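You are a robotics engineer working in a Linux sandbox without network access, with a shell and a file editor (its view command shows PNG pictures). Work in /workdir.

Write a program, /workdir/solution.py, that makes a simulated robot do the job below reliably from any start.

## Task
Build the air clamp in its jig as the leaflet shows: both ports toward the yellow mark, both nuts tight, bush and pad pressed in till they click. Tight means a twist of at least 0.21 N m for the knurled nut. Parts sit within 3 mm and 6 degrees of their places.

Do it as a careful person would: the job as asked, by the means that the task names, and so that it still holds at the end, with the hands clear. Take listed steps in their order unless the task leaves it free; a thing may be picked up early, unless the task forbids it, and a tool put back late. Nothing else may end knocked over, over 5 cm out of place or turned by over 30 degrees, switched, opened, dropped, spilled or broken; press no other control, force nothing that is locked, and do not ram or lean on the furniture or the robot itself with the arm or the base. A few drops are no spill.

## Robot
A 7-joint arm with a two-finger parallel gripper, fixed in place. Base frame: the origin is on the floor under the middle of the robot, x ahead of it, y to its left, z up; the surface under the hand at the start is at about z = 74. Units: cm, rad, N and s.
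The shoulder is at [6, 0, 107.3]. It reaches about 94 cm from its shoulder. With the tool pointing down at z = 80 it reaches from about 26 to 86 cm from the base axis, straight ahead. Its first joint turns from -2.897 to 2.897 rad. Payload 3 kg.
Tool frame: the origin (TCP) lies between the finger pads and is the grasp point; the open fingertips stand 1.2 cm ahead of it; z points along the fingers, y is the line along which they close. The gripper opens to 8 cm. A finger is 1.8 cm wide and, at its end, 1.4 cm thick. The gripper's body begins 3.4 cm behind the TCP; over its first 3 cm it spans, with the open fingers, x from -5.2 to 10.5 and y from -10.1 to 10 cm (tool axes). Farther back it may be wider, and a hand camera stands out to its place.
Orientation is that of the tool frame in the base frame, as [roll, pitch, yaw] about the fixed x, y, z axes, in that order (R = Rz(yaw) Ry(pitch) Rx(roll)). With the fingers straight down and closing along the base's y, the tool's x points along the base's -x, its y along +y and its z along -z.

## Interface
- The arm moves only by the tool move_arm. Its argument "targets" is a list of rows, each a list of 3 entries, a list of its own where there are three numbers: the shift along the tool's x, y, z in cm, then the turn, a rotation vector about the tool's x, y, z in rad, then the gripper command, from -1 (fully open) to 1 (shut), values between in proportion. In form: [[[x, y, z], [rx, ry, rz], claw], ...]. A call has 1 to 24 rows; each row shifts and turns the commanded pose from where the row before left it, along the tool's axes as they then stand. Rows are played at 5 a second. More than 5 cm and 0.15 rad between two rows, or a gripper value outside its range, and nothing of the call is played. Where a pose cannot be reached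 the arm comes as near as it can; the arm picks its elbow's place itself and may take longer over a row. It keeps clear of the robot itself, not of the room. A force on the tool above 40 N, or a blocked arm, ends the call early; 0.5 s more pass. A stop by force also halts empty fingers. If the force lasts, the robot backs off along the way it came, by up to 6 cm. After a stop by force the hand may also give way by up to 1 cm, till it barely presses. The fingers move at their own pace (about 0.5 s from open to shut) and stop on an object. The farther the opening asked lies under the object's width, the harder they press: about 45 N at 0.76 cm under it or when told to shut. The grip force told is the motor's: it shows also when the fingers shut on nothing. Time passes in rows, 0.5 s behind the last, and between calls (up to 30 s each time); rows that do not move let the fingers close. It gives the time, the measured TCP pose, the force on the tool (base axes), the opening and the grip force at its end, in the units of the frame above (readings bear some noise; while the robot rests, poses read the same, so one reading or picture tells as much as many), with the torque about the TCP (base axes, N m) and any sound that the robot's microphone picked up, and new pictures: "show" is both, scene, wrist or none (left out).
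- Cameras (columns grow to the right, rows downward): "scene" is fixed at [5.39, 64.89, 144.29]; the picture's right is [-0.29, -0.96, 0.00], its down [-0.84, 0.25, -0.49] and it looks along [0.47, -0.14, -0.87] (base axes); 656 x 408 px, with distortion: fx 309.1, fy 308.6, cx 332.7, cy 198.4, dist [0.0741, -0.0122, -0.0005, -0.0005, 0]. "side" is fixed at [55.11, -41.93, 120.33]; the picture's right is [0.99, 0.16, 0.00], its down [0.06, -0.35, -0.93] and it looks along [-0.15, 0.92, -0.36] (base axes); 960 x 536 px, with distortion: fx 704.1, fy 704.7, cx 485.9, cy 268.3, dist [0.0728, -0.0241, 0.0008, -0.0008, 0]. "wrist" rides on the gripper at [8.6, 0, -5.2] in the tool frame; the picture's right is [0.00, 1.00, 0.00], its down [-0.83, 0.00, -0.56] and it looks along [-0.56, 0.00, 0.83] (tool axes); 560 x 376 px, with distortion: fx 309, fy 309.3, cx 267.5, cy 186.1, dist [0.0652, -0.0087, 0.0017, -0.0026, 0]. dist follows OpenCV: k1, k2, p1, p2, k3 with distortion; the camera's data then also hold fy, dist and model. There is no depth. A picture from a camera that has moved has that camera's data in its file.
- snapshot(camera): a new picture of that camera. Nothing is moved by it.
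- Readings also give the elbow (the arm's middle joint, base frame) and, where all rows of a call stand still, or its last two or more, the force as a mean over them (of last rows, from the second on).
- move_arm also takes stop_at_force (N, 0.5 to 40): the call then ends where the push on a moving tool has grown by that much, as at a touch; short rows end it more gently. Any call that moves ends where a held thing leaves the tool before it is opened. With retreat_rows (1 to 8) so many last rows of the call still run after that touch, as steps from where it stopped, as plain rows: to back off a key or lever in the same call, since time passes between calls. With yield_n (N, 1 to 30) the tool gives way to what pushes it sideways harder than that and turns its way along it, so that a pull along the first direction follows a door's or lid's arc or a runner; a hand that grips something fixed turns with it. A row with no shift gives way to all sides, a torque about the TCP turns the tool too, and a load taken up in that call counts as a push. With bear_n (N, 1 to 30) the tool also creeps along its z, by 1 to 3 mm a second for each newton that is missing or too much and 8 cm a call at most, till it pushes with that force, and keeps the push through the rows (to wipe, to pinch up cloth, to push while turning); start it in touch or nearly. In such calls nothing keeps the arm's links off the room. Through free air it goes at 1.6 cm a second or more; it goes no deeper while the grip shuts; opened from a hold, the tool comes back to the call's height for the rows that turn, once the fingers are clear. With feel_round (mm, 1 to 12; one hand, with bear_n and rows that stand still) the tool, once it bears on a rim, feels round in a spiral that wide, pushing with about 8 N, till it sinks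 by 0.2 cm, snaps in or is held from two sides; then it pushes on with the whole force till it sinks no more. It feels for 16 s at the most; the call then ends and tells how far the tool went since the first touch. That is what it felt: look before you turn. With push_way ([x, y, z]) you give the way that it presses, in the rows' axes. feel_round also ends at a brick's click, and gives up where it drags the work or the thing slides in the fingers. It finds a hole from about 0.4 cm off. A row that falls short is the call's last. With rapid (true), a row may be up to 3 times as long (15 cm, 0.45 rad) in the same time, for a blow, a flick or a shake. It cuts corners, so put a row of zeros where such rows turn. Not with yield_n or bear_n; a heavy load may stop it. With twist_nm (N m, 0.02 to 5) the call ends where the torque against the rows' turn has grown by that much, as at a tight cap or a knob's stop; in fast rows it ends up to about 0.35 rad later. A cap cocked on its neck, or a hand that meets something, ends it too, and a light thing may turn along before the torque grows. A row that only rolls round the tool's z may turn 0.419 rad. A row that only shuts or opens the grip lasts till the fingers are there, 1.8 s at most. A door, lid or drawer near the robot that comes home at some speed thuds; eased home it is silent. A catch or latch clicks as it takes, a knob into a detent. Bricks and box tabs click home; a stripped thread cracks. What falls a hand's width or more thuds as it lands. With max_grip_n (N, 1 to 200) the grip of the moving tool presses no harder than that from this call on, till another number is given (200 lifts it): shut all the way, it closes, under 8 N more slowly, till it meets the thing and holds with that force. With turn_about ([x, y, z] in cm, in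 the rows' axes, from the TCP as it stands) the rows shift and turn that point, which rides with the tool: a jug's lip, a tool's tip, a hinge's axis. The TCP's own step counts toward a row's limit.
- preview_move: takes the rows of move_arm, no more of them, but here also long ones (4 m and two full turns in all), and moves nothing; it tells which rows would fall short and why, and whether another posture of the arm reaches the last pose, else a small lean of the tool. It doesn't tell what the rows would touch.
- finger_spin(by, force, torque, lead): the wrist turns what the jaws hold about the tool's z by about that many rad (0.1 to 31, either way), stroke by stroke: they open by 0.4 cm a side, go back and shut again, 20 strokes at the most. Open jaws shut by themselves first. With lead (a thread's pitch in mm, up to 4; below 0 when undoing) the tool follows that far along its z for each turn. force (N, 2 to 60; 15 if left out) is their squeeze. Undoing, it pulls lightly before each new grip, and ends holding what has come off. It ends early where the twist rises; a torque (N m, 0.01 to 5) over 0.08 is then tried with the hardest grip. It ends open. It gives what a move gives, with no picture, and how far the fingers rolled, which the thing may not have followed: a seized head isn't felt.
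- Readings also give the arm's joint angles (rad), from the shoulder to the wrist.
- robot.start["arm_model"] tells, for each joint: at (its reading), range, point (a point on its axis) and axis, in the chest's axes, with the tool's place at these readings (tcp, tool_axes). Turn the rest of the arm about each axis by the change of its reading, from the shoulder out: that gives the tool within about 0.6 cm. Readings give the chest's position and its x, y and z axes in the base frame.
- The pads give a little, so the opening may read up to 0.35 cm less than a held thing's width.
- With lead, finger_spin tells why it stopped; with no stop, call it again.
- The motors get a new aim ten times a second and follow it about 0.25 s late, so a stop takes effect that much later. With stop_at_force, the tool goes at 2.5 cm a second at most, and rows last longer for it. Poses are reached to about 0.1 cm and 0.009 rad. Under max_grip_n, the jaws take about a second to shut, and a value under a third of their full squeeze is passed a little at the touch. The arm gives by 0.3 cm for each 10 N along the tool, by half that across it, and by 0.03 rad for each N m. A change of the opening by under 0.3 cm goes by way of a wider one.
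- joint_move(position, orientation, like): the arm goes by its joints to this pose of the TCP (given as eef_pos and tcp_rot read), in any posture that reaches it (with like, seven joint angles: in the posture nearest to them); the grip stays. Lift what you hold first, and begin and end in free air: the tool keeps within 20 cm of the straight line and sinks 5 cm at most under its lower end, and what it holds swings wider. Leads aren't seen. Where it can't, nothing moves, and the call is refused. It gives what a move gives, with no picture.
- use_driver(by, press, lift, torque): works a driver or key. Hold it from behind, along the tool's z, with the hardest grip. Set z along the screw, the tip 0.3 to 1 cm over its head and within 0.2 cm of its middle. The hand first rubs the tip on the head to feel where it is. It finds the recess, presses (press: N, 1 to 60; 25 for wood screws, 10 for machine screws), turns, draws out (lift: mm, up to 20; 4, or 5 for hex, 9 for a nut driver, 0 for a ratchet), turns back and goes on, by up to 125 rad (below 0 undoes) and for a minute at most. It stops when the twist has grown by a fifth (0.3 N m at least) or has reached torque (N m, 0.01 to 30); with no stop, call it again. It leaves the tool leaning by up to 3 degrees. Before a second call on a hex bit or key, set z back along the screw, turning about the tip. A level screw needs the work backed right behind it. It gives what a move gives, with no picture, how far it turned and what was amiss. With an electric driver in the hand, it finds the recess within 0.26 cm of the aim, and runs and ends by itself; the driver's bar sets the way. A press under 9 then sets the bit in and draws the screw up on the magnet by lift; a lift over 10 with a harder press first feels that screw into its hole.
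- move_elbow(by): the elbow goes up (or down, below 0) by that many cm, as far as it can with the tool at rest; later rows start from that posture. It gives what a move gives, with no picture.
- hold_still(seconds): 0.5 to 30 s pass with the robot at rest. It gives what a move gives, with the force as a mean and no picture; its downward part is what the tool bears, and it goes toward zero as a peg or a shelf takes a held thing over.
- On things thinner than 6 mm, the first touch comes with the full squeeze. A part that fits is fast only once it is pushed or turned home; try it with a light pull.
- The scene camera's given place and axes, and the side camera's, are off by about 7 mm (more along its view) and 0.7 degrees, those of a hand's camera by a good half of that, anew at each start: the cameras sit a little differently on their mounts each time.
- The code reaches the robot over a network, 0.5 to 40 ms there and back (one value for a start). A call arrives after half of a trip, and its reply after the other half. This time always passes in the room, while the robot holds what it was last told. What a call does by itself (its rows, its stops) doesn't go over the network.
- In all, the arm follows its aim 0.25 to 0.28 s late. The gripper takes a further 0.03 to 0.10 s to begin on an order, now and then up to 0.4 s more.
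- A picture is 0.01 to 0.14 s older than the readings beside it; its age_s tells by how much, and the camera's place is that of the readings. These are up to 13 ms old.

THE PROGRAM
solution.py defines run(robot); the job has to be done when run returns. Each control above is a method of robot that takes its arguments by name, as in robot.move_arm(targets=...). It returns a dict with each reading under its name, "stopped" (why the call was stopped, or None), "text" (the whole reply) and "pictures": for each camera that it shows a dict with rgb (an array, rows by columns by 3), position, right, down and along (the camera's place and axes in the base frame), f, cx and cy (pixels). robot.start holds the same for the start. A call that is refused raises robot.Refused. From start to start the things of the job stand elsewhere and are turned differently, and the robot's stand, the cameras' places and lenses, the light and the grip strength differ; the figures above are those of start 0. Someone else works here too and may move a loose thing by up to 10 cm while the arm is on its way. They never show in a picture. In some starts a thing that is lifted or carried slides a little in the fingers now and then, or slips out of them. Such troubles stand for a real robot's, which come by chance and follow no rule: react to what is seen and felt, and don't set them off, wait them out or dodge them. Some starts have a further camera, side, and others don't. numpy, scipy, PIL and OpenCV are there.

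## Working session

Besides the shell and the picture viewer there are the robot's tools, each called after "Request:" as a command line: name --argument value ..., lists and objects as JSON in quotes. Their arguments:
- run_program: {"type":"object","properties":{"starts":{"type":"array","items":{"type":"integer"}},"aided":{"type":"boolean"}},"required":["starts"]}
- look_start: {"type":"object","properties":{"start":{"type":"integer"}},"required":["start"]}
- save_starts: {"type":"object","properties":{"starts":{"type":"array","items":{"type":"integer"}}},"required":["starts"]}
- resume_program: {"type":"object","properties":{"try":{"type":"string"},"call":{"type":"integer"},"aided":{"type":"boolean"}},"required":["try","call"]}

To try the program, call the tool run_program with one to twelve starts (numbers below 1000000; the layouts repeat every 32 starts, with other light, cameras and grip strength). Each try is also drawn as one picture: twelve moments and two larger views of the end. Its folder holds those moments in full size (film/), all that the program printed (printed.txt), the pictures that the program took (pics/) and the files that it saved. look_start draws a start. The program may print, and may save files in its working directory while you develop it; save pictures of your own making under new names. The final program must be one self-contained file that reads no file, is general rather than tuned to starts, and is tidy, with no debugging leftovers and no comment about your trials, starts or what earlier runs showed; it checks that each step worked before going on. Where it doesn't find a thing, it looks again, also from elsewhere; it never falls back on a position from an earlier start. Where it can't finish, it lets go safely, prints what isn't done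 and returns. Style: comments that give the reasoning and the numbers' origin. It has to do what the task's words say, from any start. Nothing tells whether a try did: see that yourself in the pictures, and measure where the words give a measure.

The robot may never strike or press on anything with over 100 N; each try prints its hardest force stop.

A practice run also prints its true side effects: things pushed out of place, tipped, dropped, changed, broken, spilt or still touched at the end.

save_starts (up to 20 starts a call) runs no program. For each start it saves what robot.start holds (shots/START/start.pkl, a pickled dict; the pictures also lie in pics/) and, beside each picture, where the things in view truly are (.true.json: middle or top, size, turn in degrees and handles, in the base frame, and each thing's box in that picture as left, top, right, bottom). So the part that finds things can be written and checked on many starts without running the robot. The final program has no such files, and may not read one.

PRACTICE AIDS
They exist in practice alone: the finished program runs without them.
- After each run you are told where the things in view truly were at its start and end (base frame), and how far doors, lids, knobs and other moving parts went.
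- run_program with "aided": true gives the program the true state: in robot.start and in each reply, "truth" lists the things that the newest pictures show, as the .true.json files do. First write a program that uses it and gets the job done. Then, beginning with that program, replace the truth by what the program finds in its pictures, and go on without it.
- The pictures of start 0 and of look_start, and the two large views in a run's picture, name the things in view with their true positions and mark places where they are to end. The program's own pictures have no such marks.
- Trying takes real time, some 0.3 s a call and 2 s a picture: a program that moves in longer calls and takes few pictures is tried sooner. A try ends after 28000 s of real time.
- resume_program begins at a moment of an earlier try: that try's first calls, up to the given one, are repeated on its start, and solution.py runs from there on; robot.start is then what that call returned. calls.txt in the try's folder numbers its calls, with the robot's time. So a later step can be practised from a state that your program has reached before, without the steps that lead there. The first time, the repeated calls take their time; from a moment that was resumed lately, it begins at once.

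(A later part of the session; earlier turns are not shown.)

```bash
cd /workdir; cat src/e_plan.py src/g_build.py
```

```text
# --------------------------------------------------------------------------------------- grips

LEANS = (0.0, -0.15, 0.15, -0.3, 0.3, -0.45, 0.45, -0.6, 0.6)
TIGHT = 0.25                    # least clearance that is accepted


class Grip:
    """How a kind of part is held: across `width`, the fingertips `tips` above its underside.

    A round part is gripped on its axis from any side. A block is gripped at one of its `spots`
    along its length, with the hand at one of `turns` to it. `play` is the gap at each open finger.
    A part that has fallen over is gripped at `waist` along its axis.
    """

    def __init__(self, width, tips, play=0.6, leans=LEANS, spots=(0.0,), turns=None, waist=None):
        self.width, self.tips, self.play, self.waist = width, tips, play, waist
        self.leans, self.spots, self.turns = leans, spots, turns

    def tool(self, spot, turn, lean):
        """In the part's axes. A leaning finger reaches lowest with one corner, so the grip moves toward that."""
        R = tool_axes(turn, lean)
        anchor = np.array([PAD_HALF * np.clip(lean / 0.785, -1, 1), 0.0, TIP])
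        rise = (PAD_HALF - abs(anchor[0])) * np.sin(abs(lean))
        return Pose((spot, 0.0, self.tips + rise) - R @ anchor, R)

    def ways(self, pose):
        """Each way to hold the part: what stays the same while it is carried, the tool, a cost."""
        for lean, spot in product(self.leans, self.spots):
            for turn, cost in self.turns or [(k * np.pi / 18, 0.0) for k in range(36)]:
                key = (lean, spot, turn) if self.turns else lean
                yield key, pose @ self.tool(spot, turn, lean), cost + 0.8 * abs(lean)


GRIPS = {
    # The body cannot be reached between the tie rods, so the block is lifted by one of them;
    # closing along the line of the rods lets the pads, not friction, bear its overhang.
    "rear block": Grip(0.76, 10.4, 0.8, LEANS[:7], (-TIE, TIE),
                       [(side + off, abs(off)) for side in (-np.pi / 2, np.pi / 2) for off in (0, -0.4, 0.4)]),
    # 3 cm off the middle the fingers miss the port and the hand's body misses the piston rod.
    "front block": Grip(4.96, 0.8, 0.6, LEANS, (-3.1, 3.1), [(0.0, 0.0), (np.pi, 0.0)]),
    # Only a hand that leans far gets down between the tie rods.
    "ring": Grip(3.0, 0.12, 0.5, LEANS + (-0.85,), waist=0.4),
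    "barrel": Grip(4.66, 6.3, waist=6.0),
    "piston": Grip(1.16, 9.8, 0.8, waist=5.0),
    "spacer": Grip(2.4, 0.9, waist=1.3),
    "bush": Grip(2.64, 1.65, waist=1.85),
    "washer": Grip(2.3, 0.07, 0.5, waist=0.2),
    "nut": Grip(2.96, 1.1, 0.5, waist=1.35),         # the fingertips stay above the jig's plate and the bush
    "pad": Grip(2.6, 0.6, waist=1.3),
}


def reachable(tool, sideways=0.47):
    """Within the arm's stretch, off the robot's own body, and with the wrist joints mid-range."""
    outward, aside, _ = pointing(tool)
    spare = 0.3 * (outward > 0.6)                    # pointing far out, joint 5 takes over part of the turn
    return (stretch(tool) < 71.0 and apart(wrist_point(tool), SHOULDER) > 22.0 and abs(aside) < sideways
            and HEADING_RANGE[0] <= twist_of(tool) <= HEADING_RANGE[1] + spare)


def worth(gap):
    """Half a cm of clearance covers the errors; more is welcome but counts for little."""
    return np.interp(gap, (0.0, 0.5, 2.0), (0.0, 0.6, 0.85))


def grip_options(part, pose, play, spheres, bench_z):
    """For the part standing at `pose`: the best tool pose for each way of holding it, with a merit."""
    grip, own, options = GRIPS[part.kind], part.spheres(pose), {}
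    spheres = spheres[np.hypot(*(spheres[:, :2] - pose.p[:2]).T) < 48.0]
    for key, tool, cost in grip.ways(pose):
        cost += 0.03 * abs(twist_of(tool) - sum(HEADING_RANGE) / 2)
        if not reachable(tool) or (key in options and options[key][0] >= worth(np.inf) - cost):
            continue
        gap = clearance(tool, grip.width + 2 * play, spheres, bench_z, own)
        merit = worth(gap) - cost
        if gap > TIGHT and (key not in options or merit > options[key][0]):
            options[key] = merit, tool
    return options


def pairings(take, put):
    """The ways of holding that suit both ends of a carry, best first: (merit, take pose, put pose)."""
    pairs = [(min(take[key][0], put[key][0]) + 0.2 * max(take[key][0], put[key][0]), take[key][1], put[key][1])
             for key in take if key in put]
    return sorted(pairs, key=lambda pair: -pair[0])


def cross_grips(part, spheres, bench_z):
    """Tool poses, with merits, that take a fallen round part across its axis at all kinds of lean.

    It is best held in the pads' front half; beside a step only their end or a corner gets at it.
    A flat part may also be taken askew, as the closing fingers square it.
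    """
    grip, own, options = GRIPS[part.kind], part.spheres(), {}
    waist, flat = part.pose.apply(UP * grip.waist), part.shape.high[2] < part.shape.high[0]
    for side, lean in product(range(36), (-0.88, -0.6, -0.3, 0.0, 0.25, 0.46)):      # the ends: just off the bench
        R = tool_axes(part.azimuth + side * np.pi / 18, lean)
        skew = abs(R[:, 1] @ part.pose.R[:, 2])
        if skew > 0.1 + 0.4 * flat:
            continue
        for aside, ahead in ((0.0, 0.55), (0.0, 0.95), (0.6, 0.95), (-0.6, 0.95), (0.0, TIP)):
            tool = Pose(waist - R @ (aside, 0.0, ahead), R)
            tool = tool.shifted(UP * max(part.floor + 0.1 - tips_height(tool), 0.0))
            if tool.local(waist)[2] > TIP + 0.05 or not reachable(tool):
                continue
            gap = clearance(tool, grip.width + 2 * grip.play, spheres, bench_z, own)
            if gap > TIGHT:
                options[side, lean] = worth(gap) - ahead ** 2 - abs(aside) / 2 - 2 * skew, tool
                break
    return options


def drags(part, spheres, bench_z):
    """Poses in which the shut fingertips bear on a part's top, for the stroke that best draws it into the open."""
    own, walls = part.spheres(), spheres[spheres[:, 2] > part.middle[2]]
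    spots = [part.middle + polar(k * np.pi / 3, 0.7 * part.shape.high[0] * (k > 0)) for k in range(7)]
    spots = [np.r_[spot[:2], own[np.hypot(*(own[:, :2] - spot[:2]).T) < 0.6 * part.shape.reach, 2].max(initial=0.0)]
             for spot in spots]

    def room(stroke):
        """The narrowest place on its way counts most."""
        places = [part.middle + share * stroke for share in (0.2, 0.5, 1.0)]
        gaps = [(np.hypot(*(walls[:, :2] - place[:2]).T) - walls[:, 3]).min() for place in places]
        return min(gaps) + 0.2 * gaps[-1]

    def gap(tool):
        return clearance(tool, 0.0, spheres, bench_z, own) if reachable(tool) else 0.0

    axes = [(tool_axes(k * np.pi / 18, lean), lean) for lean in (*LEANS, -0.85, -1.0) for k in range(36)]
    tools = [(Pose(spot - R @ (PAD_HALF * np.sign(lean), 0.0, TIP), R), lean)    # their lowest edge is on the spot
             for spot in spots for R, lean in axes]
    tools = [(start, tool, lean) for tool, lean in tools if (start := gap(tool)) > TIGHT]
    for stroke in sorted((polar(k * np.pi / 6, 2.8) for k in range(12)), key=room, reverse=True):
        options = {(k, *stroke): (worth(min(start, end)) - 0.5 * abs(lean), tool)
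                   for k, (start, tool, lean) in enumerate(tools) if (end := gap(tool.shifted(stroke))) > TIGHT}
        if options:
            return options
    return {}


def landing(part, holds, places, spheres, bench_z):
    """The best way to put a part down, as near upright as it will go: (hold, its pose, tool).

    `holds` are poses of the part in the hand, with merits. Leaning the hand the other way tips the part
    by up to 1.3 rad at bench level, and one let go within 0.33 rad of a rest drops into that.
    """
    ways = []
    for (merit, hold), lean in product(holds, np.arange(-1.2, 0.5, 0.04)):
        tilt = Pose(R=tool_axes(0.0, lean) @ hold.R).tilt
        rest = min(RESTS.get(part.kind, (0,)), key=lambda rest: abs(rest - tilt))
        ways.append((abs(rest - tilt) > 0.33, rest + 2 * abs(rest - tilt) - 0.4 * merit, hold, lean))
    for _, _, hold, lean in sorted(ways, key=lambda way: way[:2]):
        # Not a twist of half a turn: a hand that lies low and points straight out brings joint 5 to its end.
        for twist, place in product((0.0, 0.5, -0.5, 1.0, -1.0, 1.6, 2.2, 2.7), places):
            pose = part.shape.laid(place, tool_axes(bearing(place) + twist, lean) @ hold.R)
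            tool = pose @ hold.inverse()
            drop = UP * max(bench_z + 0.05 - tips_height(tool), 0.0)             # the fingertips may get there first
            tool = tool.shifted(drop)
            if drop[2] > 0.9 or tool.apply(HAND_CORNERS)[:, 2].min() < bench_z + TIGHT:
                break
            own = part.spheres(pose.shifted(drop))
            if reachable(tool, 1.0) and clearance(tool, 8.0, spheres, bench_z, own) > TIGHT:
                return hold, pose.shifted(drop), tool
    raise Trouble("there is no way to put the " + part.kind + " down")


# ------------------------------------------------------------------------------------ assembly

PITCH = 0.125                   # of the M8 tie rods
SNUG, PROOF, TORQUE = 0.15, 0.22, 0.3        # N m: half way; just over the 0.21 asked for; that and a margin
STROKE = 1.95                   # any wider, and a finger would come within 7 mm of the piston rod
SHORT = 0.08                    # a nut is first run down to this gap: twice the error of its height
NUDGES = [polar(2.4 * k, 0.05 * max(k - 1, 0) ** 0.5) for k in range(10)]     # a spiral as wide as a fit may be off


class Assembly(Worker):
    """The leaflet's steps. The heights of the seats follow from the parts' sizes."""

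    def __init__(self, robot):
        super().__init__(robot)
        self.built = {}                              # the last part of each kind that was built in
        self.wrenches = {}                           # for each nut: the tool, from the nut, as a stroke begins

    def on(self, part, z, x=0.0):
        """A seat that follows the part as that is measured anew; the ports go toward the mark."""
        return lambda: standing(*part.pose.apply((x, 0, z)), self.jig.pose.yaw)

    def line_up(self, seat, put, height, mate, views, nudge):
        """Brings the held part upright onto the axis of `seat()`, and measures it and its mate there."""
        arm = self.arm

        def place():
            return Pose([*(seat().p + nudge)[:2], height], seat().R)

        if not views:
            self.travel(self.tool_for(place(), put))
        elif arm.feel(self.tool_for(place(), put), 6.0, look=True) and self.height() > height + 0.3:
            raise Mishap("the " + self.held.kind + " touched something above its place")
        views.append(self.look())
        self.measure_held(views[-1])
        if mate is not self.jig:
            fit([mate], views, self.parts, (0.1, 0.1, 0, 0, 0, 0.01), search=0, radii=(3, 2, 1.5))
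            score, seen = support(mate, views, self.parts)
            if seen > 0.35 and score < 0.35:
                raise Trouble("the " + mate.kind + " is no longer in its place")
        if len(views) > 1:
            arm.trim(lambda: (place().p - self.held.world(arm.tool).p) * (1, 1, 0), 0.055)

    def insert(self, kind, seat, entries, mate, end=None, slack=0.3, put=None):
        """Fetches a part and lowers it onto its seat, or to the height `end` if it is to slide the rest.

        It is lined up 3 cm over the first of the heights `entries`, where it has to go into or onto
        something, and 3 mm over each. Where it catches, it is lifted that far and tried a little aside.
        """
        goal = seat().p[2] if end is None else end
        put = put or self.make_room(self.loose(kind)[0], Pose([*seat().p[:2], goal], seat().R), 0.25)
        tool = self.fetch(kind, put)
        heights, views = [entries[0] + 3.0] + [entry + 0.3 for entry in entries], []
        ahead = heights
        self.arm.sounds.clear()
        for tries, nudge in enumerate(NUDGES):
            try:
                for height in ahead:
                    self.line_up(seat, tool, height, mate, views, nudge)
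                self.lower(goal - 0.4 * (end is None), 6.0 + min(tries, 3))
            except Mishap:
                if self.holding() or apart(self.held.world(self.arm.tool).p, seat().p) > 0.5:
                    raise
            # What slips out right over its place may have dropped in; the check that follows will tell.
            if self.height() < goal + slack or not self.holding():
                return
            ahead = [min((height for height in heights if height > self.height()), default=heights[0])]
            self.arm.feel(self.arm.aim.shifted(UP * (ahead[0] + 0.3 - self.height())), 15.0)
        raise Mishap("the " + kind + " does not go in")

    def leave(self, seat, play=0.3):
        """Lets go of the part on its seat and checks that it is there."""
        part = self.held
        self.let_go(seat, play)
        self.confirm(part)

    def confirm(self, part):
        """Looks from further sides, and from right above, while the part shows too little to tell."""
        part.fitted, views = True, []
        needed = 0.5 if part.kind in RESTS else 0.66             # a block that sits askew still fits in part
        further = self.views_of(np.r_[part.pose.p[:2], part.top], self.jig.top + 29.0 - part.top, (0.6, 2.2), (-0.4,))
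        for view in chain([self.look()], further):
            views.append(view)
            fit([part], views, self.parts, (0.1, 0.1, 0.05, 0, 0, 0.02), search=0, radii=(3, 2, 1.5))
            score, seen = support(part, views, self.parts)
            score *= not TINT[part.kind] or tinted(part, views, self.parts)      # the seat has round edges too
            if score > needed + 0.1 and seen > 0.25:
                break
        if score < needed:
            self.parts.remove(part)
            self.examine(Part(part.kind, part.pose))             # it may lie askew on its seat
            raise Mishap("the " + part.kind + " is not in its place")
        self.built[part.kind] = part

    def press_home(self, seat, straddle):
        """Presses the held part in till it clicks: first in the grip, then with the fingertips."""
        arm, part = self.arm, self.held
        for force in (12.0, 17.0):                   # from about 20 N on the part slides in the fingers
            if self.holding() and not arm.clicked:
                self.lower(self.height() - 0.9, force, 0.5)
        upright = tool_axes(heading_of(arm.aim.R))
        self.let_go(seat)
        if not arm.clicked:
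            self.travel(Pose([*seat.p[:2], part.top + TIP + 1.5], upright), straddle)
            for force in (20.0, 32.0):
                if not arm.clicked:
                    arm.feel(Pose([*seat.p[:2], part.top + TIP - 1.2], upright), force, 0.6, rest=2)
            arm.play(arm.line(arm.aim.shifted(UP * 6.0), 1.0))
        self.confirm(part)
        if not arm.clicked:
            raise Trouble("the " + part.kind + " does not click in")

    def stroke(self, angle, step, torque):
        """From open fingers at a nut: grips and turns. Returns how far, and whether the torque stopped it.

        finger_spin is of no use here: its strokes of over 2.5 rad swing a finger into the piston rod.
        """
        arm, start = self.arm, self.arm.aim
        arm.claw = 1.0
        arm.play([start, start, start.shifted(-0.06 * UP)])          # 2 N keep it on the thread
        if arm.opening < GRIPS["nut"].width - 0.5:
            raise Trouble("a nut has come off its rod")
        before = heading_of(arm.tool.R)
        stopped = arm.roll(angle, step, twist_nm=torque)
        return wrap(before - heading_of(arm.tool.R)), bool(stopped)

    def turn_back(self, nut, look):
        """Opens the fingers, follows the nut down and turns the hand back for the next stroke."""
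        arm, start = self.arm, self.wrenches[nut]
        arm.set_opening(GRIPS["nut"].width + 0.8)
        arm.play([arm.aim] + arm.line(Pose(nut.pose.p + start.p, arm.aim.R), 0.5))
        arm.roll(wrap(heading_of(arm.aim.R) - heading_of(start.R)), look=look)

    def run_down(self, tip, seat):
        """Starts the held nut on its thread and runs it down to just short of the washer."""
        arm, nut, held = self.arm, self.held, self.holding()
        self.wrenches[nut] = Pose(arm.tool.p - [*tip.p[:2], self.height()], arm.aim.R)
        nut.pose, nut.held, self.held = standing(*tip.p[:2], self.height() if held else tip.p[2]), False, None
        if held:
            arm.roll(STROKE, bear_n=3.0)
        for count in range(32):                      # 17 strokes do it if the thread catches at once
            self.turn_back(nut, look=count % 2 == 0)
            if count % 2 == 0:
                view, expected = self.look(), nut.pose.p[2]
                fit([nut], [view], self.parts, (0, 0, 0.2, 0, 0, 0), search=0, radii=(4, 3, 2, 1.5))
                if support(nut, [view], self.parts)[0] < 0.25:
                    self.parts.remove(nut)
                    raise Mishap("the nut has come off the rod")
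                if abs(nut.pose.p[2] - expected) < 0.05:             # averaging beats one picture's 0.2 mm
                    nut.pose.p[2] = (nut.pose.p[2] + 2 * expected) / 3
            left = (nut.pose.p[2] - seat.p[2] - SHORT) / PITCH * 2 * np.pi
            if left < 0.3:
                break
            turned, stopped = self.stroke(min(left, STROKE), 0.4, SNUG)
            nut.pose.p[2] -= PITCH * turned / (2 * np.pi)
            if stopped and left > 3 * STROKE:
                raise Trouble("a nut binds on its thread")
        else:
            raise Trouble("a nut does not run down")
        arm.play(arm.line(arm.aim.shifted(UP * 5.0), 1.0), look=True)
        self.confirm(nut)

    def wrench(self, nut, torque):
        """Gives a nut one stroke. Returns how far it turned till it met the torque; inf if it did not."""
        arm, start = self.arm, self.wrenches[nut].shifted(nut.pose.p)
        self.travel(start.shifted(UP * 4.0), GRIPS["nut"].width + 1.0)
        if arm.feel(start, 6.0, rest=1):
            raise Mishap("the hand touched something on its way to a nut")
        arm.trim(lambda: start.p - arm.tool.p, 0.08)
        # The torque rises by 0.5 N m per rad or more, and a stop takes 0.3 s: so, slowly.
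        turned, stopped = self.stroke(STROKE * 0.6, 0.05, torque)
        arm.set_opening(GRIPS["nut"].width + 1.0)
        arm.play([arm.aim] * 2 + arm.line(arm.aim.shifted(UP * 5.0), 1.5))
        return turned if stopped else np.inf

    def tighten(self):
        """Goes from nut to nut, a stroke each: one pulled down alone would tip the front block."""
        def both(torque):
            return max(self.wrench(nut, torque) for nut in self.wrenches if nut.fitted)

        if not any(both(SNUG) < np.inf for _ in range(12)):
            raise Trouble("the nuts do not come down")
        for rounds in range(6):
            if both(TORQUE) < 0.2:                   # each met it straight away
                return
            # A weak grip slips before the full torque; what it has reached is then put to the test.
            if rounds >= 2 and both(PROOF) < 0.6:
                return
        raise Trouble("the nuts do not come tight")

    # ---- the steps

    def clear_site(self):
        """Moves away the parts that the hand could hardly get at once the clamp stands."""
        clamp = [Part(kind, self.jig.pose.shifted(UP * (PLATE + z)))
                 for kind, z in (("rear block", 0.0), ("barrel", 2.0), ("piston", 3.4), ("front block", 9.4))]

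        def ease(part, pose, extra):
            options = self.options(part, pose, None, self.movable(), extra)
            return max((merit for merit, _ in options.values()), default=-1)

        for part in self.movable():
            if part.kind != "rear block" and ease(part, part.pose, clamp) < min(0.3, ease(part, part.pose, ()) - 0.1):
                self.make_room(part, part.pose)
                self.restage(part, lambda pose, _: ease(part, pose, clamp) > 0.5)

    def rear_block(self):
        seat = self.on(self.jig, PLATE)
        self.insert("rear block", seat, [self.jig.top], self.jig)
        if not self.holding():                       # it may rest on a fence's edge: it is seated anew, by feel
            raise Mishap("the rear block slipped out")
        self.leave(seat())

    def first_ring(self):
        rear = self.built["rear block"]
        seat = self.on(rear, 2.6)                    # on the block's boss, round the stud that ends at 3.2
        self.insert("ring", seat, [rear.pose.p[2] + 3.2], rear)
        self.leave(seat(), 0.2)

    def barrel(self):
        rear = self.built["rear block"]
        seat = self.on(rear, 2.0)                    # on the block's body, round its boss
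        self.insert("barrel", seat, [self.built["ring"].top], rear)
        self.leave(seat())

    def piston(self):
        barrel = self.built["barrel"]
        seat = self.on(barrel, 1.4)                  # on the boss (0.6) and the ring (0.8)
        self.insert("piston", seat, [barrel.top], barrel)
        self.leave(seat())

    def onto_rod(self, kind, z):
        """The part is led down the piston rod until the palm is 6 mm from the rod's tip."""
        piston = self.built["piston"]
        seat = self.on(piston, z)
        self.insert(kind, seat, [piston.top], piston, piston.top + 0.6 - PALM - TIP - GRIPS[kind].tips)
        self.leave(seat())

    def front_block(self):
        """It meets the piston rod first, and the tie rods once its boss is past their tips."""
        rear = self.built["rear block"]
        seat = self.on(rear, 10.0 - BOSS)            # its body lies on the 8 cm barrel
        self.insert("front block", seat, [self.built["piston"].top, rear.top - BOSS], rear)
        self.leave(seat())

    def bush(self):
        piston, front = self.built["piston"], self.built["front block"]
        seat = self.on(piston, front.top - 1.4 - piston.pose.p[2])       # its 1.4 cm shank is in the block
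        self.insert("bush", seat, [piston.top], piston, slack=0.5)
        self.press_home(seat(), 1.5)

    def washer(self, x):
        """The fingertips reach below the washer, so it is let go 3 mm over the block."""
        rear = self.built["rear block"]
        seat = self.on(rear, 12.0, x)                # both blocks' bodies (2 each) and the barrel
        self.insert("washer", seat, [rear.top], rear, seat().p[2] + 0.3)
        self.leave(seat())

    def nut(self, x):
        """The hand stands upright, so that its strokes lie evenly about the line of the rods."""
        rear = self.built["rear block"]
        tip = self.on(rear, 13.1, x)                 # where the thread begins; the washer's top is at 12.4
        tools = [tip() @ GRIPS["nut"].tool(0.0, side + STROKE / 2, 0.0) for side in (0.0, np.pi)]
        tool = min(tools, key=lambda tool: abs(twist_of(tool) - STROKE / 2 - sum(HEADING_RANGE) / 2))
        self.insert("nut", tip, [rear.top], rear, put={0.0: (worth(np.inf), tool)})
        self.run_down(tip(), self.on(rear, 12.4, x)())

    def pad(self):
        piston = self.built["piston"]
        seat = self.on(piston, 11.6)                 # its socket takes 1 cm of the rod
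        self.insert("pad", seat, [piston.top], piston, slack=0.5)
        self.press_home(seat(), 0.6)

    def steps(self):
        return [
            ("room round the jig", self.clear_site),
            ("rear block", self.rear_block),
            ("first ring", self.first_ring),
            ("barrel", self.barrel),
            ("piston", self.piston),
            ("spacer", partial(self.onto_rod, "spacer", 1.6)),       # on the piston's disc
            ("second ring", partial(self.onto_rod, "ring", 3.6)),    # on the 2 cm spacer
            ("front block", self.front_block),
            ("bush", self.bush),
            ("first washer", partial(self.washer, -TIE)),
            ("second washer", partial(self.washer, TIE)),
            ("first nut", partial(self.nut, -TIE)),
            ("second nut", partial(self.nut, TIE)),
            ("tightening", self.tighten),
            ("pad", self.pad)]

    def attempt(self, name, step):
        """Does a step; after a mishap things are put in order and it is begun anew."""
        for tries in range(7):
            try:
                if tries:
                    self.recover()
                return step()
            except Mishap as mishap:
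                print(f"{name}: {mishap}.")
        raise Trouble("it went wrong too often")

    def withdraw(self):
        """Leaves nothing in the fingers and takes the hand clear of everything."""
        arm = self.arm
        with suppress(Trouble, self.robot.Refused):
            self.empty_hand()
        if self.held:                                # no good place was found: it is lowered where it is
            self.lower(self.bench_z - 0.4, 4.0, 2.5)
        arm.set_opening(min(arm.opening + 0.8, 8.0))
        arm.play([], rest=3)
        self.rise(CLEAR_Z)


def run(robot):
    job = Assembly(robot)
    steps = job.steps()
    try:
        job.survey()
        while steps:
            job.attempt(*steps[0])
            steps.pop(0)
    except Exception as trouble:                     # whatever it is, the hand has to let go and stand clear
        print(f"Stopped: {trouble}. Not done: {', '.join(name for name, _ in steps)}.")
    job.withdraw()
```

```bash
cd /workdir; sed -n 335,440p runs/041_start141/log.txt | sed 's/aim\[.*//; s/  */ /g' | cut -c1-170
```

```text
 fit v64/1 front block (-0.39 -0.55 94.09 | yaw 12.4 tilt 1.6 -0.7) d[-0.08 0.08 -0.01] sup 0.21/0.40 hand [-2.69 0.52 2.97]
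 fit v64/1 front block (-0.41 -0.76 94.09 | yaw 17.7 tilt 2.1 -0.5) d[-0.14 0.02 -0. ] sup 0.17/0.43 hand [-2.71 0.72 2.97]
 fit v64/1 front block (-0.60 0.42 95.20 | yaw -7.8 tilt 16.6 -1.3) d[-0.13 0.16 -0.07] sup 0.25/0.34 hand [-3.21 -0.46 1.95]
 fit v64/1 front block (-0.49 0.75 94.89 | yaw -6.7 tilt 10.6 -5.0) d[-0.12 -0.16 -0.04] sup 0.36/0.37 hand [-3.02 -0.78 2.22]
 fit v64/1 front block (-0.38 0.71 94.56 | yaw -6.7 tilt 6.6 -4.3) d[-0.11 -0.12 0.02] sup 0.43/0.38 hand [-2.82 -0.74 2.5 ]
 fit v64/1 front block (0.08 0.61 94.07 | yaw -7.2 tilt -0.8 -2.8) d[ 0.27 -0.03 0.15] sup 0.70/0.46 hand [-2.24 -0.64 2.84]
 fit v64/1 front block (0.08 0.56 94.03 | yaw -6.6 tilt -1.1 -2.4) d[ 0.05 0.03 -0. ] sup 0.75/0.48 hand [-2.23 -0.59 2.88]
 fit v64/1 front block (0.10 0.46 93.65 | yaw -5.7 tilt -4.9 -2.1) d[-0.05 0.12 0.18] sup 0.54/0.78 hand [-2.09 -0.5 3.24]
 fit v64/1 front block (0.42 0.14 93.72 | yaw -6.7 tilt -9.3 0.4) d[-0.01 0.45 -0.14] sup 0.48/0.93 hand [-1.81 -0.17 3.08]
 fit v64/1 front block (0.96 0.65 93.28 | yaw -6.6 tilt -12.6 -1.6) d[ 0.37 -0.07 -0. ] sup 0.47/0.89 hand [-1.16 -0.68 3.34]
 fit v64/1 front block (1.35 0.60 92.67 | yaw -7.1 tilt -22.5 -1.4) d[ 0.64 -0.02 0.36] sup 0.43/1.00 hand [-0.62 -0.64 3.81]
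 fit v64/1 front block (-0.26 -0.10 93.92 | yaw -0.3 tilt -0.3 0.2) d[-0.07 0.05 0.03] sup 0.37/0.50 hand [-2.52 0.07 3.09]
 fit v64/1 rear block (-0.02 -0.02 75.01 | yaw -0.3 tilt 0.0 0.0) d[0.01 0.05 0. ] sup 0.86/0.30 
< line_up held (0.08 0.56 94.03 | yaw -6.6 tilt -1.1 -2.4) 
> line_up 91.31 rear block 
 #151 t384 move_arm 12 {'stop_at_force': 6.0, 'show': 'wrist'} -> 3.23 -0.07 93.54 F[ 0. -0. -0.] op 4.99 
 fit v65/1 front block (0.19 0.08 91.47 | yaw -0.0 tilt 0.1 -0.1) d[ 0.01 -0. -0.01] sup 0.74/0.48 hand [-2.22 -0.6 2.87]
 fit v65/1 front block (0.40 0.92 91.66 | yaw -18.8 tilt 2.5 -0.0) d[-0.06 0.11 -0.17] sup 0.31/0.36 hand [-2. -1.41 2.57]
 fit v65/1 front block (0.32 0.67 91.67 | yaw -13.9 tilt 1.0 -1.3) d[-0.07 0.13 -0.18] sup 0.40/0.36 hand [-2.11 -1.17 2.6 ]
 fit v65/1 front block (0.09 0.47 91.65 | yaw -8.4 tilt 1.9 -2.1) d[-0.22 0.08 -0.12] sup 0.48/0.40 hand [-2.33 -0.99 2.7 ]
 fit v65/1 front block (0.16 0.19 91.52 | yaw -4.6 tilt 0.6 -1.3) d[-0.08 0.13 -0.02] sup 0.57/0.46 hand [-2.25 -0.71 2.83]
 fit v65/1 front block (0.22 0.09 91.49 | yaw -0.2 tilt 0.2 -0.6) d[ 0.02 -0.01 -0.02] sup 0.68/0.48 hand [-2.2 -0.61 2.85]
 fit v65/1 front block (0.19 -0.02 91.47 | yaw 3.3 tilt 0.2 0.9) d[ 0.02 -0.14 -0.02] sup 0.55/0.49 hand [-2.23 -0.5 2.88]
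 fit v65/1 front block (0.22 -0.38 91.63 | yaw 9.4 tilt 0.9 -1.5) d[-0.04 -0.02 -0.15] sup 0.32/0.41 hand [-2.29 -0.14 2.75]
 fit v65/1 front block (0.12 -0.65 91.52 | yaw 13.6 tilt 0.0 -0.5) d[-0.14 -0.02 -0.01] sup 0.32/0.44 hand [-2.38 0.11 2.9 ]
 fit v65/1 front block (0.29 -1.02 91.55 | yaw 18.5 tilt -0.1 0.5) d[-0.05 0.13 -0.07] sup 0.26/0.43 hand [-2.26 0.5 2.85]
 fit v65/1 front block (-0.39 -0.08 92.64 | yaw -1.7 tilt 17.1 3.3) d[-0.14 0.13 -0.08] sup 0.23/0.34 hand [-3.15 -0.46 1.95]
 fit v65/1 front block (-0.38 0.26 92.35 | yaw -0.9 tilt 12.2 -1.6) d[-0.17 -0.21 -0.07] sup 0.34/0.37 hand [-3.01 -0.81 2.19]
 fit v65/1 front block (-0.22 0.16 92.07 | yaw -0.2 tilt 8.5 -1.0) d[-0.14 -0.11 -0.06] sup 0.44/0.36 hand [-2.79 -0.7 2.42]
 fit v65/1 front block (0.19 0.09 91.48 | yaw -0.2 tilt 0.3 -0.3) d[ 0.22 -0.02 0.17] sup 0.75/0.48 hand [-2.23 -0.61 2.86]
 fit v65/1 front block (0.22 0.09 91.49 | yaw -0.2 tilt 0.2 -0.6) d[ 0.02 -0.01 -0.02] sup 0.68/0.48 hand [-2.2 -0.61 2.85]
 fit v65/1 front block (0.34 -0.53 91.11 | yaw 4.2 tilt -4.0 1.2) d[-0.05 0.6 0.18] sup 0.69/0.89 hand [-2.03 0. 3.22]
 fit v65/1 front block (0.38 0.00 91.44 | yaw 0.3 tilt -7.4 2.1) d[-0.31 0.09 -0.34] sup 0.48/0.56 hand [-2.04 -0.5 2.85]
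 fit v65/1 front block (1.05 0.23 90.69 | yaw 0.6 tilt -11.4 -0.6) d[ 0.32 -0.09 0.02] sup 0.55/0.89 hand [-1.15 -0.69 3.34]
 fit v65/1 front block (1.43 0.16 90.05 | yaw 0.8 tilt -21.9 -0.3) d[ 0.59 -0. 0.41] sup 0.44/1.00 hand [-0.61 -0.6 3.84]
 fit v65/1 front block (0.19 0.07 91.46 | yaw 0.0 tilt 0.1 -0.0) d[ 0. 0. -0.] sup 0.74/0.48 hand [-2.22 -0.59 2.88]
 fit v65/2 rear block (-0.02 0.00 75.01 | yaw -0.5 tilt 0.0 0.0) d[0.01 0.02 0. ] sup 0.75/0.34 
 #152 t386 move_arm 3 -> 3.06 -0.14 93.55 F[ 0. -0. -0.] op 4.99 
< line_up held (0.02 -0.00 91.47 | yaw 0.0 tilt 0.1 -0.0) 
> line_up 87.91 rear block 
 #153 t387 move_arm 13 {'stop_at_force': 6.0, 'show': 'wrist'} -> 3.02 -0.14 93.50 F[-0. -1. -3.] op 4.99 stopped in row 2: the force on the tool changed by as much as wa
!! line_up the front block touched something above its place
> recover 
> empty_hand 
 #154 t388 move_arm 3 -> 3.04 -0.08 93.50 F[-0. 0. -3.] op 4.99 
> set_down 
 #155 t389 move_arm 2 -> 3.13 -0.14 95.54 F[ 0. 0. -3.] op 4.99 
 #156 t392 move_arm 13 -> -20.05 -6.86 95.68 F[ 1. 0. -4.] op 4.99 
 #157 t396 move_arm 14 {'show': 'wrist'} -> -19.88 -6.85 78.30 F[ 1. -0. -2.] op 4.99 
 fit v66/1 front block (-20.81 -3.90 76.16 | yaw -70.0 tilt -1.7 -0.7) d[-0.02 0.23 0.11] sup 0.72/0.52 hand [-2.25 -0.36 2.99]
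 fit v66/1 front block (-20.15 -3.78 76.14 | yaw -86.7 tilt -0.8 -0.4) d[-0.05 0.3 0.08] sup 0.35/0.48 hand [-2.08 -1.01 2.96]
 fit v66/1 front block (-19.86 -3.76 76.12 | yaw -82.2 tilt -2.1 -0.0) d[ 0.13 -0.2 0.03] sup 0.43/0.59 hand [-1.99 -1.28 2.95]
 fit v66/1 front block (-20.14 -3.84 76.14 | yaw -78.0 tilt -1.6 -0.1) d[ 0.15 -0.15 -0. ] sup 0.52/0.57 hand [-2.03 -1. 2.94]
 fit v66/1 front block (-20.81 -3.90 76.16 | yaw -70.1 tilt -1.7 -0.8) d[-0.03 0.24 0.02] sup 0.73/0.52 hand [-2.25 -0.37 2.99]
 fit v66/1 front block (-20.83 -3.90 76.15 | yaw -69.7 tilt -1.6 -0.6) d[0. 0.02 0.01] sup 0.73/0.52 hand [-2.25 -0.35 3. ]
 fit v66/1 front block (-21.10 -4.00 76.11 | yaw -66.5 tilt -0.5 0.0) d[-0. 0.07 0.04] sup 0.70/0.57 hand [-2.26 -0.05 3.05]
 fit v66/1 front block (-21.50 -4.30 76.11 | yaw -61.1 tilt 0.6 0.8) d[0.09 0.3 0. ] sup 0.72/0.58 hand [-2.16 0.43 3.01]
 fit v66/1 front block (-21.61 -4.38 76.17 | yaw -59.6 tilt 1.0 0.5) d[ 0.07 0.19 -0.06] sup 0.72/0.54 hand [-2.14 0.56 2.95]
 fit v66/1 front block (-21.32 -4.37 75.94 | yaw -53.1 tilt -1.0 1.6) d[ 0.2 -0.32 0.12] sup 0.33/0.62 hand [-1.97 0.29 3.13]
 fit v66/1 front block (-20.89 -3.02 77.40 | yaw -70.3 tilt 3.5 -17.4) d[-0.35 -0.28 -0.05] sup 0.34/0.37 hand [-3.43 -0.65 2.08]
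 fit v66/1 front block (-20.78 -3.31 76.88 | yaw -71.0 tilt 0.7 -10.6) d[-0.08 -0.26 0.1 ] sup 0.45/0.37 hand [-2.97 -0.63 2.47]
 fit v66/1 front block (-21.08 -3.52 76.60 | yaw -69.6 tilt 0.7 -7.0) d[-0.11 0.09 0.13] sup 0.42/0.34 hand [-2.81 -0.27 2.72]
 fit v66/1 front block (-20.82 -3.90 76.16 | yaw -69.9 tilt -1.7 -0.7) d[0.23 0.01 0.2 ] sup 0.73/0.52 hand [-2.25 -0.35 2.99]
 fit v66/1 front block (-20.83 -3.90 76.15 | yaw -69.7 tilt -1.6 -0.6) d[0. 0.02 0.01] sup 0.73/0.52 hand [-2.25 -0.35 3. ]
 fit v66/1 front block (-20.80 -4.05 75.73 | yaw -69.5 tilt -3.1 4.0) d[0.03 0.06 0.2 ] sup 0.60/0.91 hand [-1.97 -0.31 3.36]
 fit v66/1 front block (-20.68 -4.16 75.86 | yaw -70.1 tilt -5.8 7.3) d[-0.13 -0.01 -0.12] sup 0.53/0.91 hand [-1.88 -0.38 3.19]
 fit v66/1 front block (-20.61 -4.42 75.35 | yaw -69.4 tilt -5.0 9.3) d[0.02 0.03 0.15] sup 0.46/0.91 hand [-1.46 -0.33 3.59]
 fit v66/1 front block (-20.30 -5.05 74.78 | yaw -70.0 tilt -7.8 20.4) d[0.58 0.01 0.37] sup 0.42/1.00 hand [-0.62 -0.35 3.91]
 fit v66/1 front block (-20.58 -3.76 75.20 | yaw -71.3 tilt -1.6 -0.7) d[-0.09 -0.21 -0.22] sup 0.29/0.92 hand [-1.97 -0.63 3.91]
 fit v66/1 front block (-20.56 -3.82 75.22 | yaw -71.3 tilt -1.7 -0.6) d[ 0.05 -0.21 0.03] sup 0.28/0.92 hand [-1.92 -0.62 3.88]
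 fit v66/1 front block (-20.53 -3.98 75.29 | yaw -71.3 tilt -4.2 0.4) d[ 0.27 -0.19 0.2 ] sup 0.33/0.92 hand [-1.8 -0.58 3.76]
 fit v66/1 front block (-20.85 -3.90 76.13 | yaw -69.5 tilt -1.6 -0.5) d[-0.09 0.05 -0.25] sup 0.72/0.54 hand [-2.25 -0.33 3.02]
 fit v66/1 front block (-20.83 -3.90 76.15 | yaw -69.7 tilt -1.6 -0.6) d[0. 0.02 0.01] sup 0.73/0.52 hand [-2.25 -0.35 3. ]
 fit v66/1 front block (-20.82 -3.90 76.16 | yaw -69.8 tilt -1.7 -0.7) d[0.09 0. 0.29] sup 0.73/0.52 hand [-2.25 -0.35 3. ]
 fit v66/1 front block (-20.81 -3.91 76.71 | yaw -69.9 tilt -1.8 -0.5) d[ 0.02 -0.01 0.04] sup 0.46/0.33 hand [-2.42 -0.35 2.46]
 fit v66/1 front block (-20.83 -3.90 77.05 | yaw -70.0 tilt -1.1 -0.2) d[-0. -0.02 0.02] sup 0.25/0.13 hand [-2.53 -0.34 2.15]
 fit v66/1 front block (-20.84 -3.89 77.35 | yaw -70.0 tilt -1.1 -0.2) d[-0.02 -0.02 0.02] sup 0.11/0.12 hand [-2.64 -0.33 1.87]
 fit v66/1 front block (-19.97 -3.75 76.15 | yaw -88.3 tilt -0.9 -0.5) d[-0.01 0.12 0.06] sup 0.32/0.48 hand [-2.05 -1.19 2.93]
 fit v66/1 front block (-19.84 -3.75 76.13 | yaw -82.5 tilt -2.2 -0.1) d[ 0.13 -0.22 0.03] sup 0.44/0.59 hand [-1.98 -1.31 2.94]
 fit v66/1 front block (-20.13 -3.84 76.14 | yaw -78.1 tilt -1.6 -0.1) d[ 0.15 -0.15 -0. ] sup 0.52/0.57 hand [-2.03 -1. 2.94]
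 fit v66/1 front block (-20.80 -3.90 76.16 | yaw -70.1 tilt -1.7 -0.8) d[-0.03 0.24 0.02] sup 0.73/0.52 hand [-2.25 -0.37 2.99]
 fit v66/1 front block (-20.83 -3.90 76.15 | yaw -69.7 tilt -1.6 -0.6) d[0. 0.02 0.01] sup 0.73/0.52 hand [-2.25 -0.35 3. ]
 fit v66/1 front block (-21.07 -4.00 76.10 | yaw -66.9 tilt -0.8 0.1) d[0.01 0.04 0.05] sup 0.68/0.60 hand [-2.24 -0.08 3.05]
 fit v66/1 front block (-21.50 -4.30 76.11 | yaw -61.1 tilt 0.6 0.8) d[0.09 0.31 0. ] sup 0.72/0.58 hand [-2.16 0.43 3.01]
 fit v66/1 front block (-21.60 -4.37 76.16 | yaw -59.7 tilt 1.0 0.5) d[ 0.07 0.19 -0.06] sup 0.72/0.54 hand [-2.15 0.56 2.96]
 fit v66/1 front block (-21.30 -4.42 75.95 | yaw -53.4 tilt -1.0 1.6) d[ 0.25 -0.31 0.1 ] sup 0.35/0.62 hand [-1.92 0.3 3.1 ]
 fit v66/1 front block (-20.89 -3.02 77.40 | yaw -70.3 tilt 3.5 -17.4) d[-0.35 -0.28 -0.05] sup 0.34/0.37 hand [-3.43 -0.65 2.08]
 fit v66/1 front block (-20.78 -3.31 76.88 | yaw -71.0 tilt 0.7 -10.6) d[-0.08 -0.26 0.1 ] sup 0.45/0.37 hand [-2.97 -0.63 2.47]
 fit v66/1 front block (-21.08 -3.52 76.60 | yaw -69.6 tilt 0.7 -7.0) d[-0.11 0.09 0.13] sup 0.42/0.34 hand [-2.81 -0.27 2.72]
 fit v66/1 front block (-20.82 -3.90 76.16 | yaw -69.9 tilt -1.7 -0.7) d[0.23 0.01 0.2 ] sup 0.73/0.52 hand [-2.25 -0.35 2.99]
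 fit v66/1 front block (-20.83 -3.90 76.15 | yaw -69.7 tilt -1.6 -0.6) d[0. 0.02 0.01] sup 0.73/0.52 hand [-2.25 -0.35 3. ]
 fit v66/1 front block (-20.80 -4.05 75.73 | yaw -69.5 tilt -3.1 4.0) d[0.03 0.06 0.2 ] sup 0.60/0.91 hand [-1.97 -0.31 3.36]
 fit v66/1 front block (-20.68 -4.16 75.86 | yaw -70.1 tilt -5.8 7.3) d[-0.13 -0.01 -0.12] sup 0.53/0.91 hand [-1.88 -0.38 3.19]
 fit v66/1 front block (-20.61 -4.42 75.35 | yaw -69.4 tilt -5.0 9.3) d[0.02 0.03 0.15] sup 0.46/0.91 hand [-1.46 -0.33 3.59]
 fit v66/1 front block (-20.30 -5.05 74.78 | yaw -70.0 tilt -7.8 20.4) d[0.58 0.01 0.37] sup 0.42/1.00 hand [-0.62 -0.35 3.91]
 fit v66/1 front block (-20.58 -3.76 75.20 | yaw -71.3 tilt -1.6 -0.7) d[-0.09 -0.21 -0.22] sup 0.29/0.92 hand [-1.97 -0.63 3.91]
 fit v66/1 front block (-20.56 -3.82 75.22 | yaw -71.3 tilt -1.7 -0.6) d[ 0.05 -0.21 0.03] sup 0.28/0.92 hand [-1.92 -0.62 3.88]
 fit v66/1 front block (-20.53 -3.98 75.29 | yaw -71.3 tilt -4.2 0.4) d[ 0.27 -0.19 0.2 ] sup 0.33/0.92 hand [-1.8 -0.58 3.76]
 fit v66/1 front block (-20.85 -3.90 76.13 | yaw -69.5 tilt -1.6 -0.5) d[-0.09 0.05 -0.25] sup 0.72/0.54 hand [-2.25 -0.33 3.02]
 fit v66/1 front block (-20.83 -3.90 76.15 | yaw -69.7 tilt -1.6 -0.6) d[0. 0.02 0.01] sup 0.73/0.52 hand [-2.25 -0.35 3. ]
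 fit v66/1 front block (-20.82 -3.90 76.16 | yaw -69.8 tilt -1.7 -0.7) d[0.09 0. 0.29] sup 0.73/0.52 hand [-2.25 -0.35 3. ]
 fit v66/1 front block (-20.81 -3.91 76.71 | yaw -69.9 tilt -1.8 -0.5) d[ 0.02 -0.01 0.04] sup 0.46/0.33 hand [-2.42 -0.35 2.46]
 fit v66/1 front block (-20.83 -3.90 77.05 | yaw -70.0 tilt -1.1 -0.2) d[-0. -0.02 0.02] sup 0.25/0.13 hand [-2.53 -0.34 2.15]
 fit v66/1 front block (-20.84 -3.89 77.35 | yaw -70.0 tilt -1.1 -0.2) d[-0.02 -0.02 0.02] sup 0.11/0.12 hand [-2.64 -0.33 1.87]
 fit v66/1 front block (-20.60 -3.90 76.28 | yaw -72.3 tilt -2.0 -1.7) d[ 0.02 0.03 -0.03] sup 0.66/0.47 hand [-2.2 -0.56 2.85]
> lower 73.68 4.00 
```

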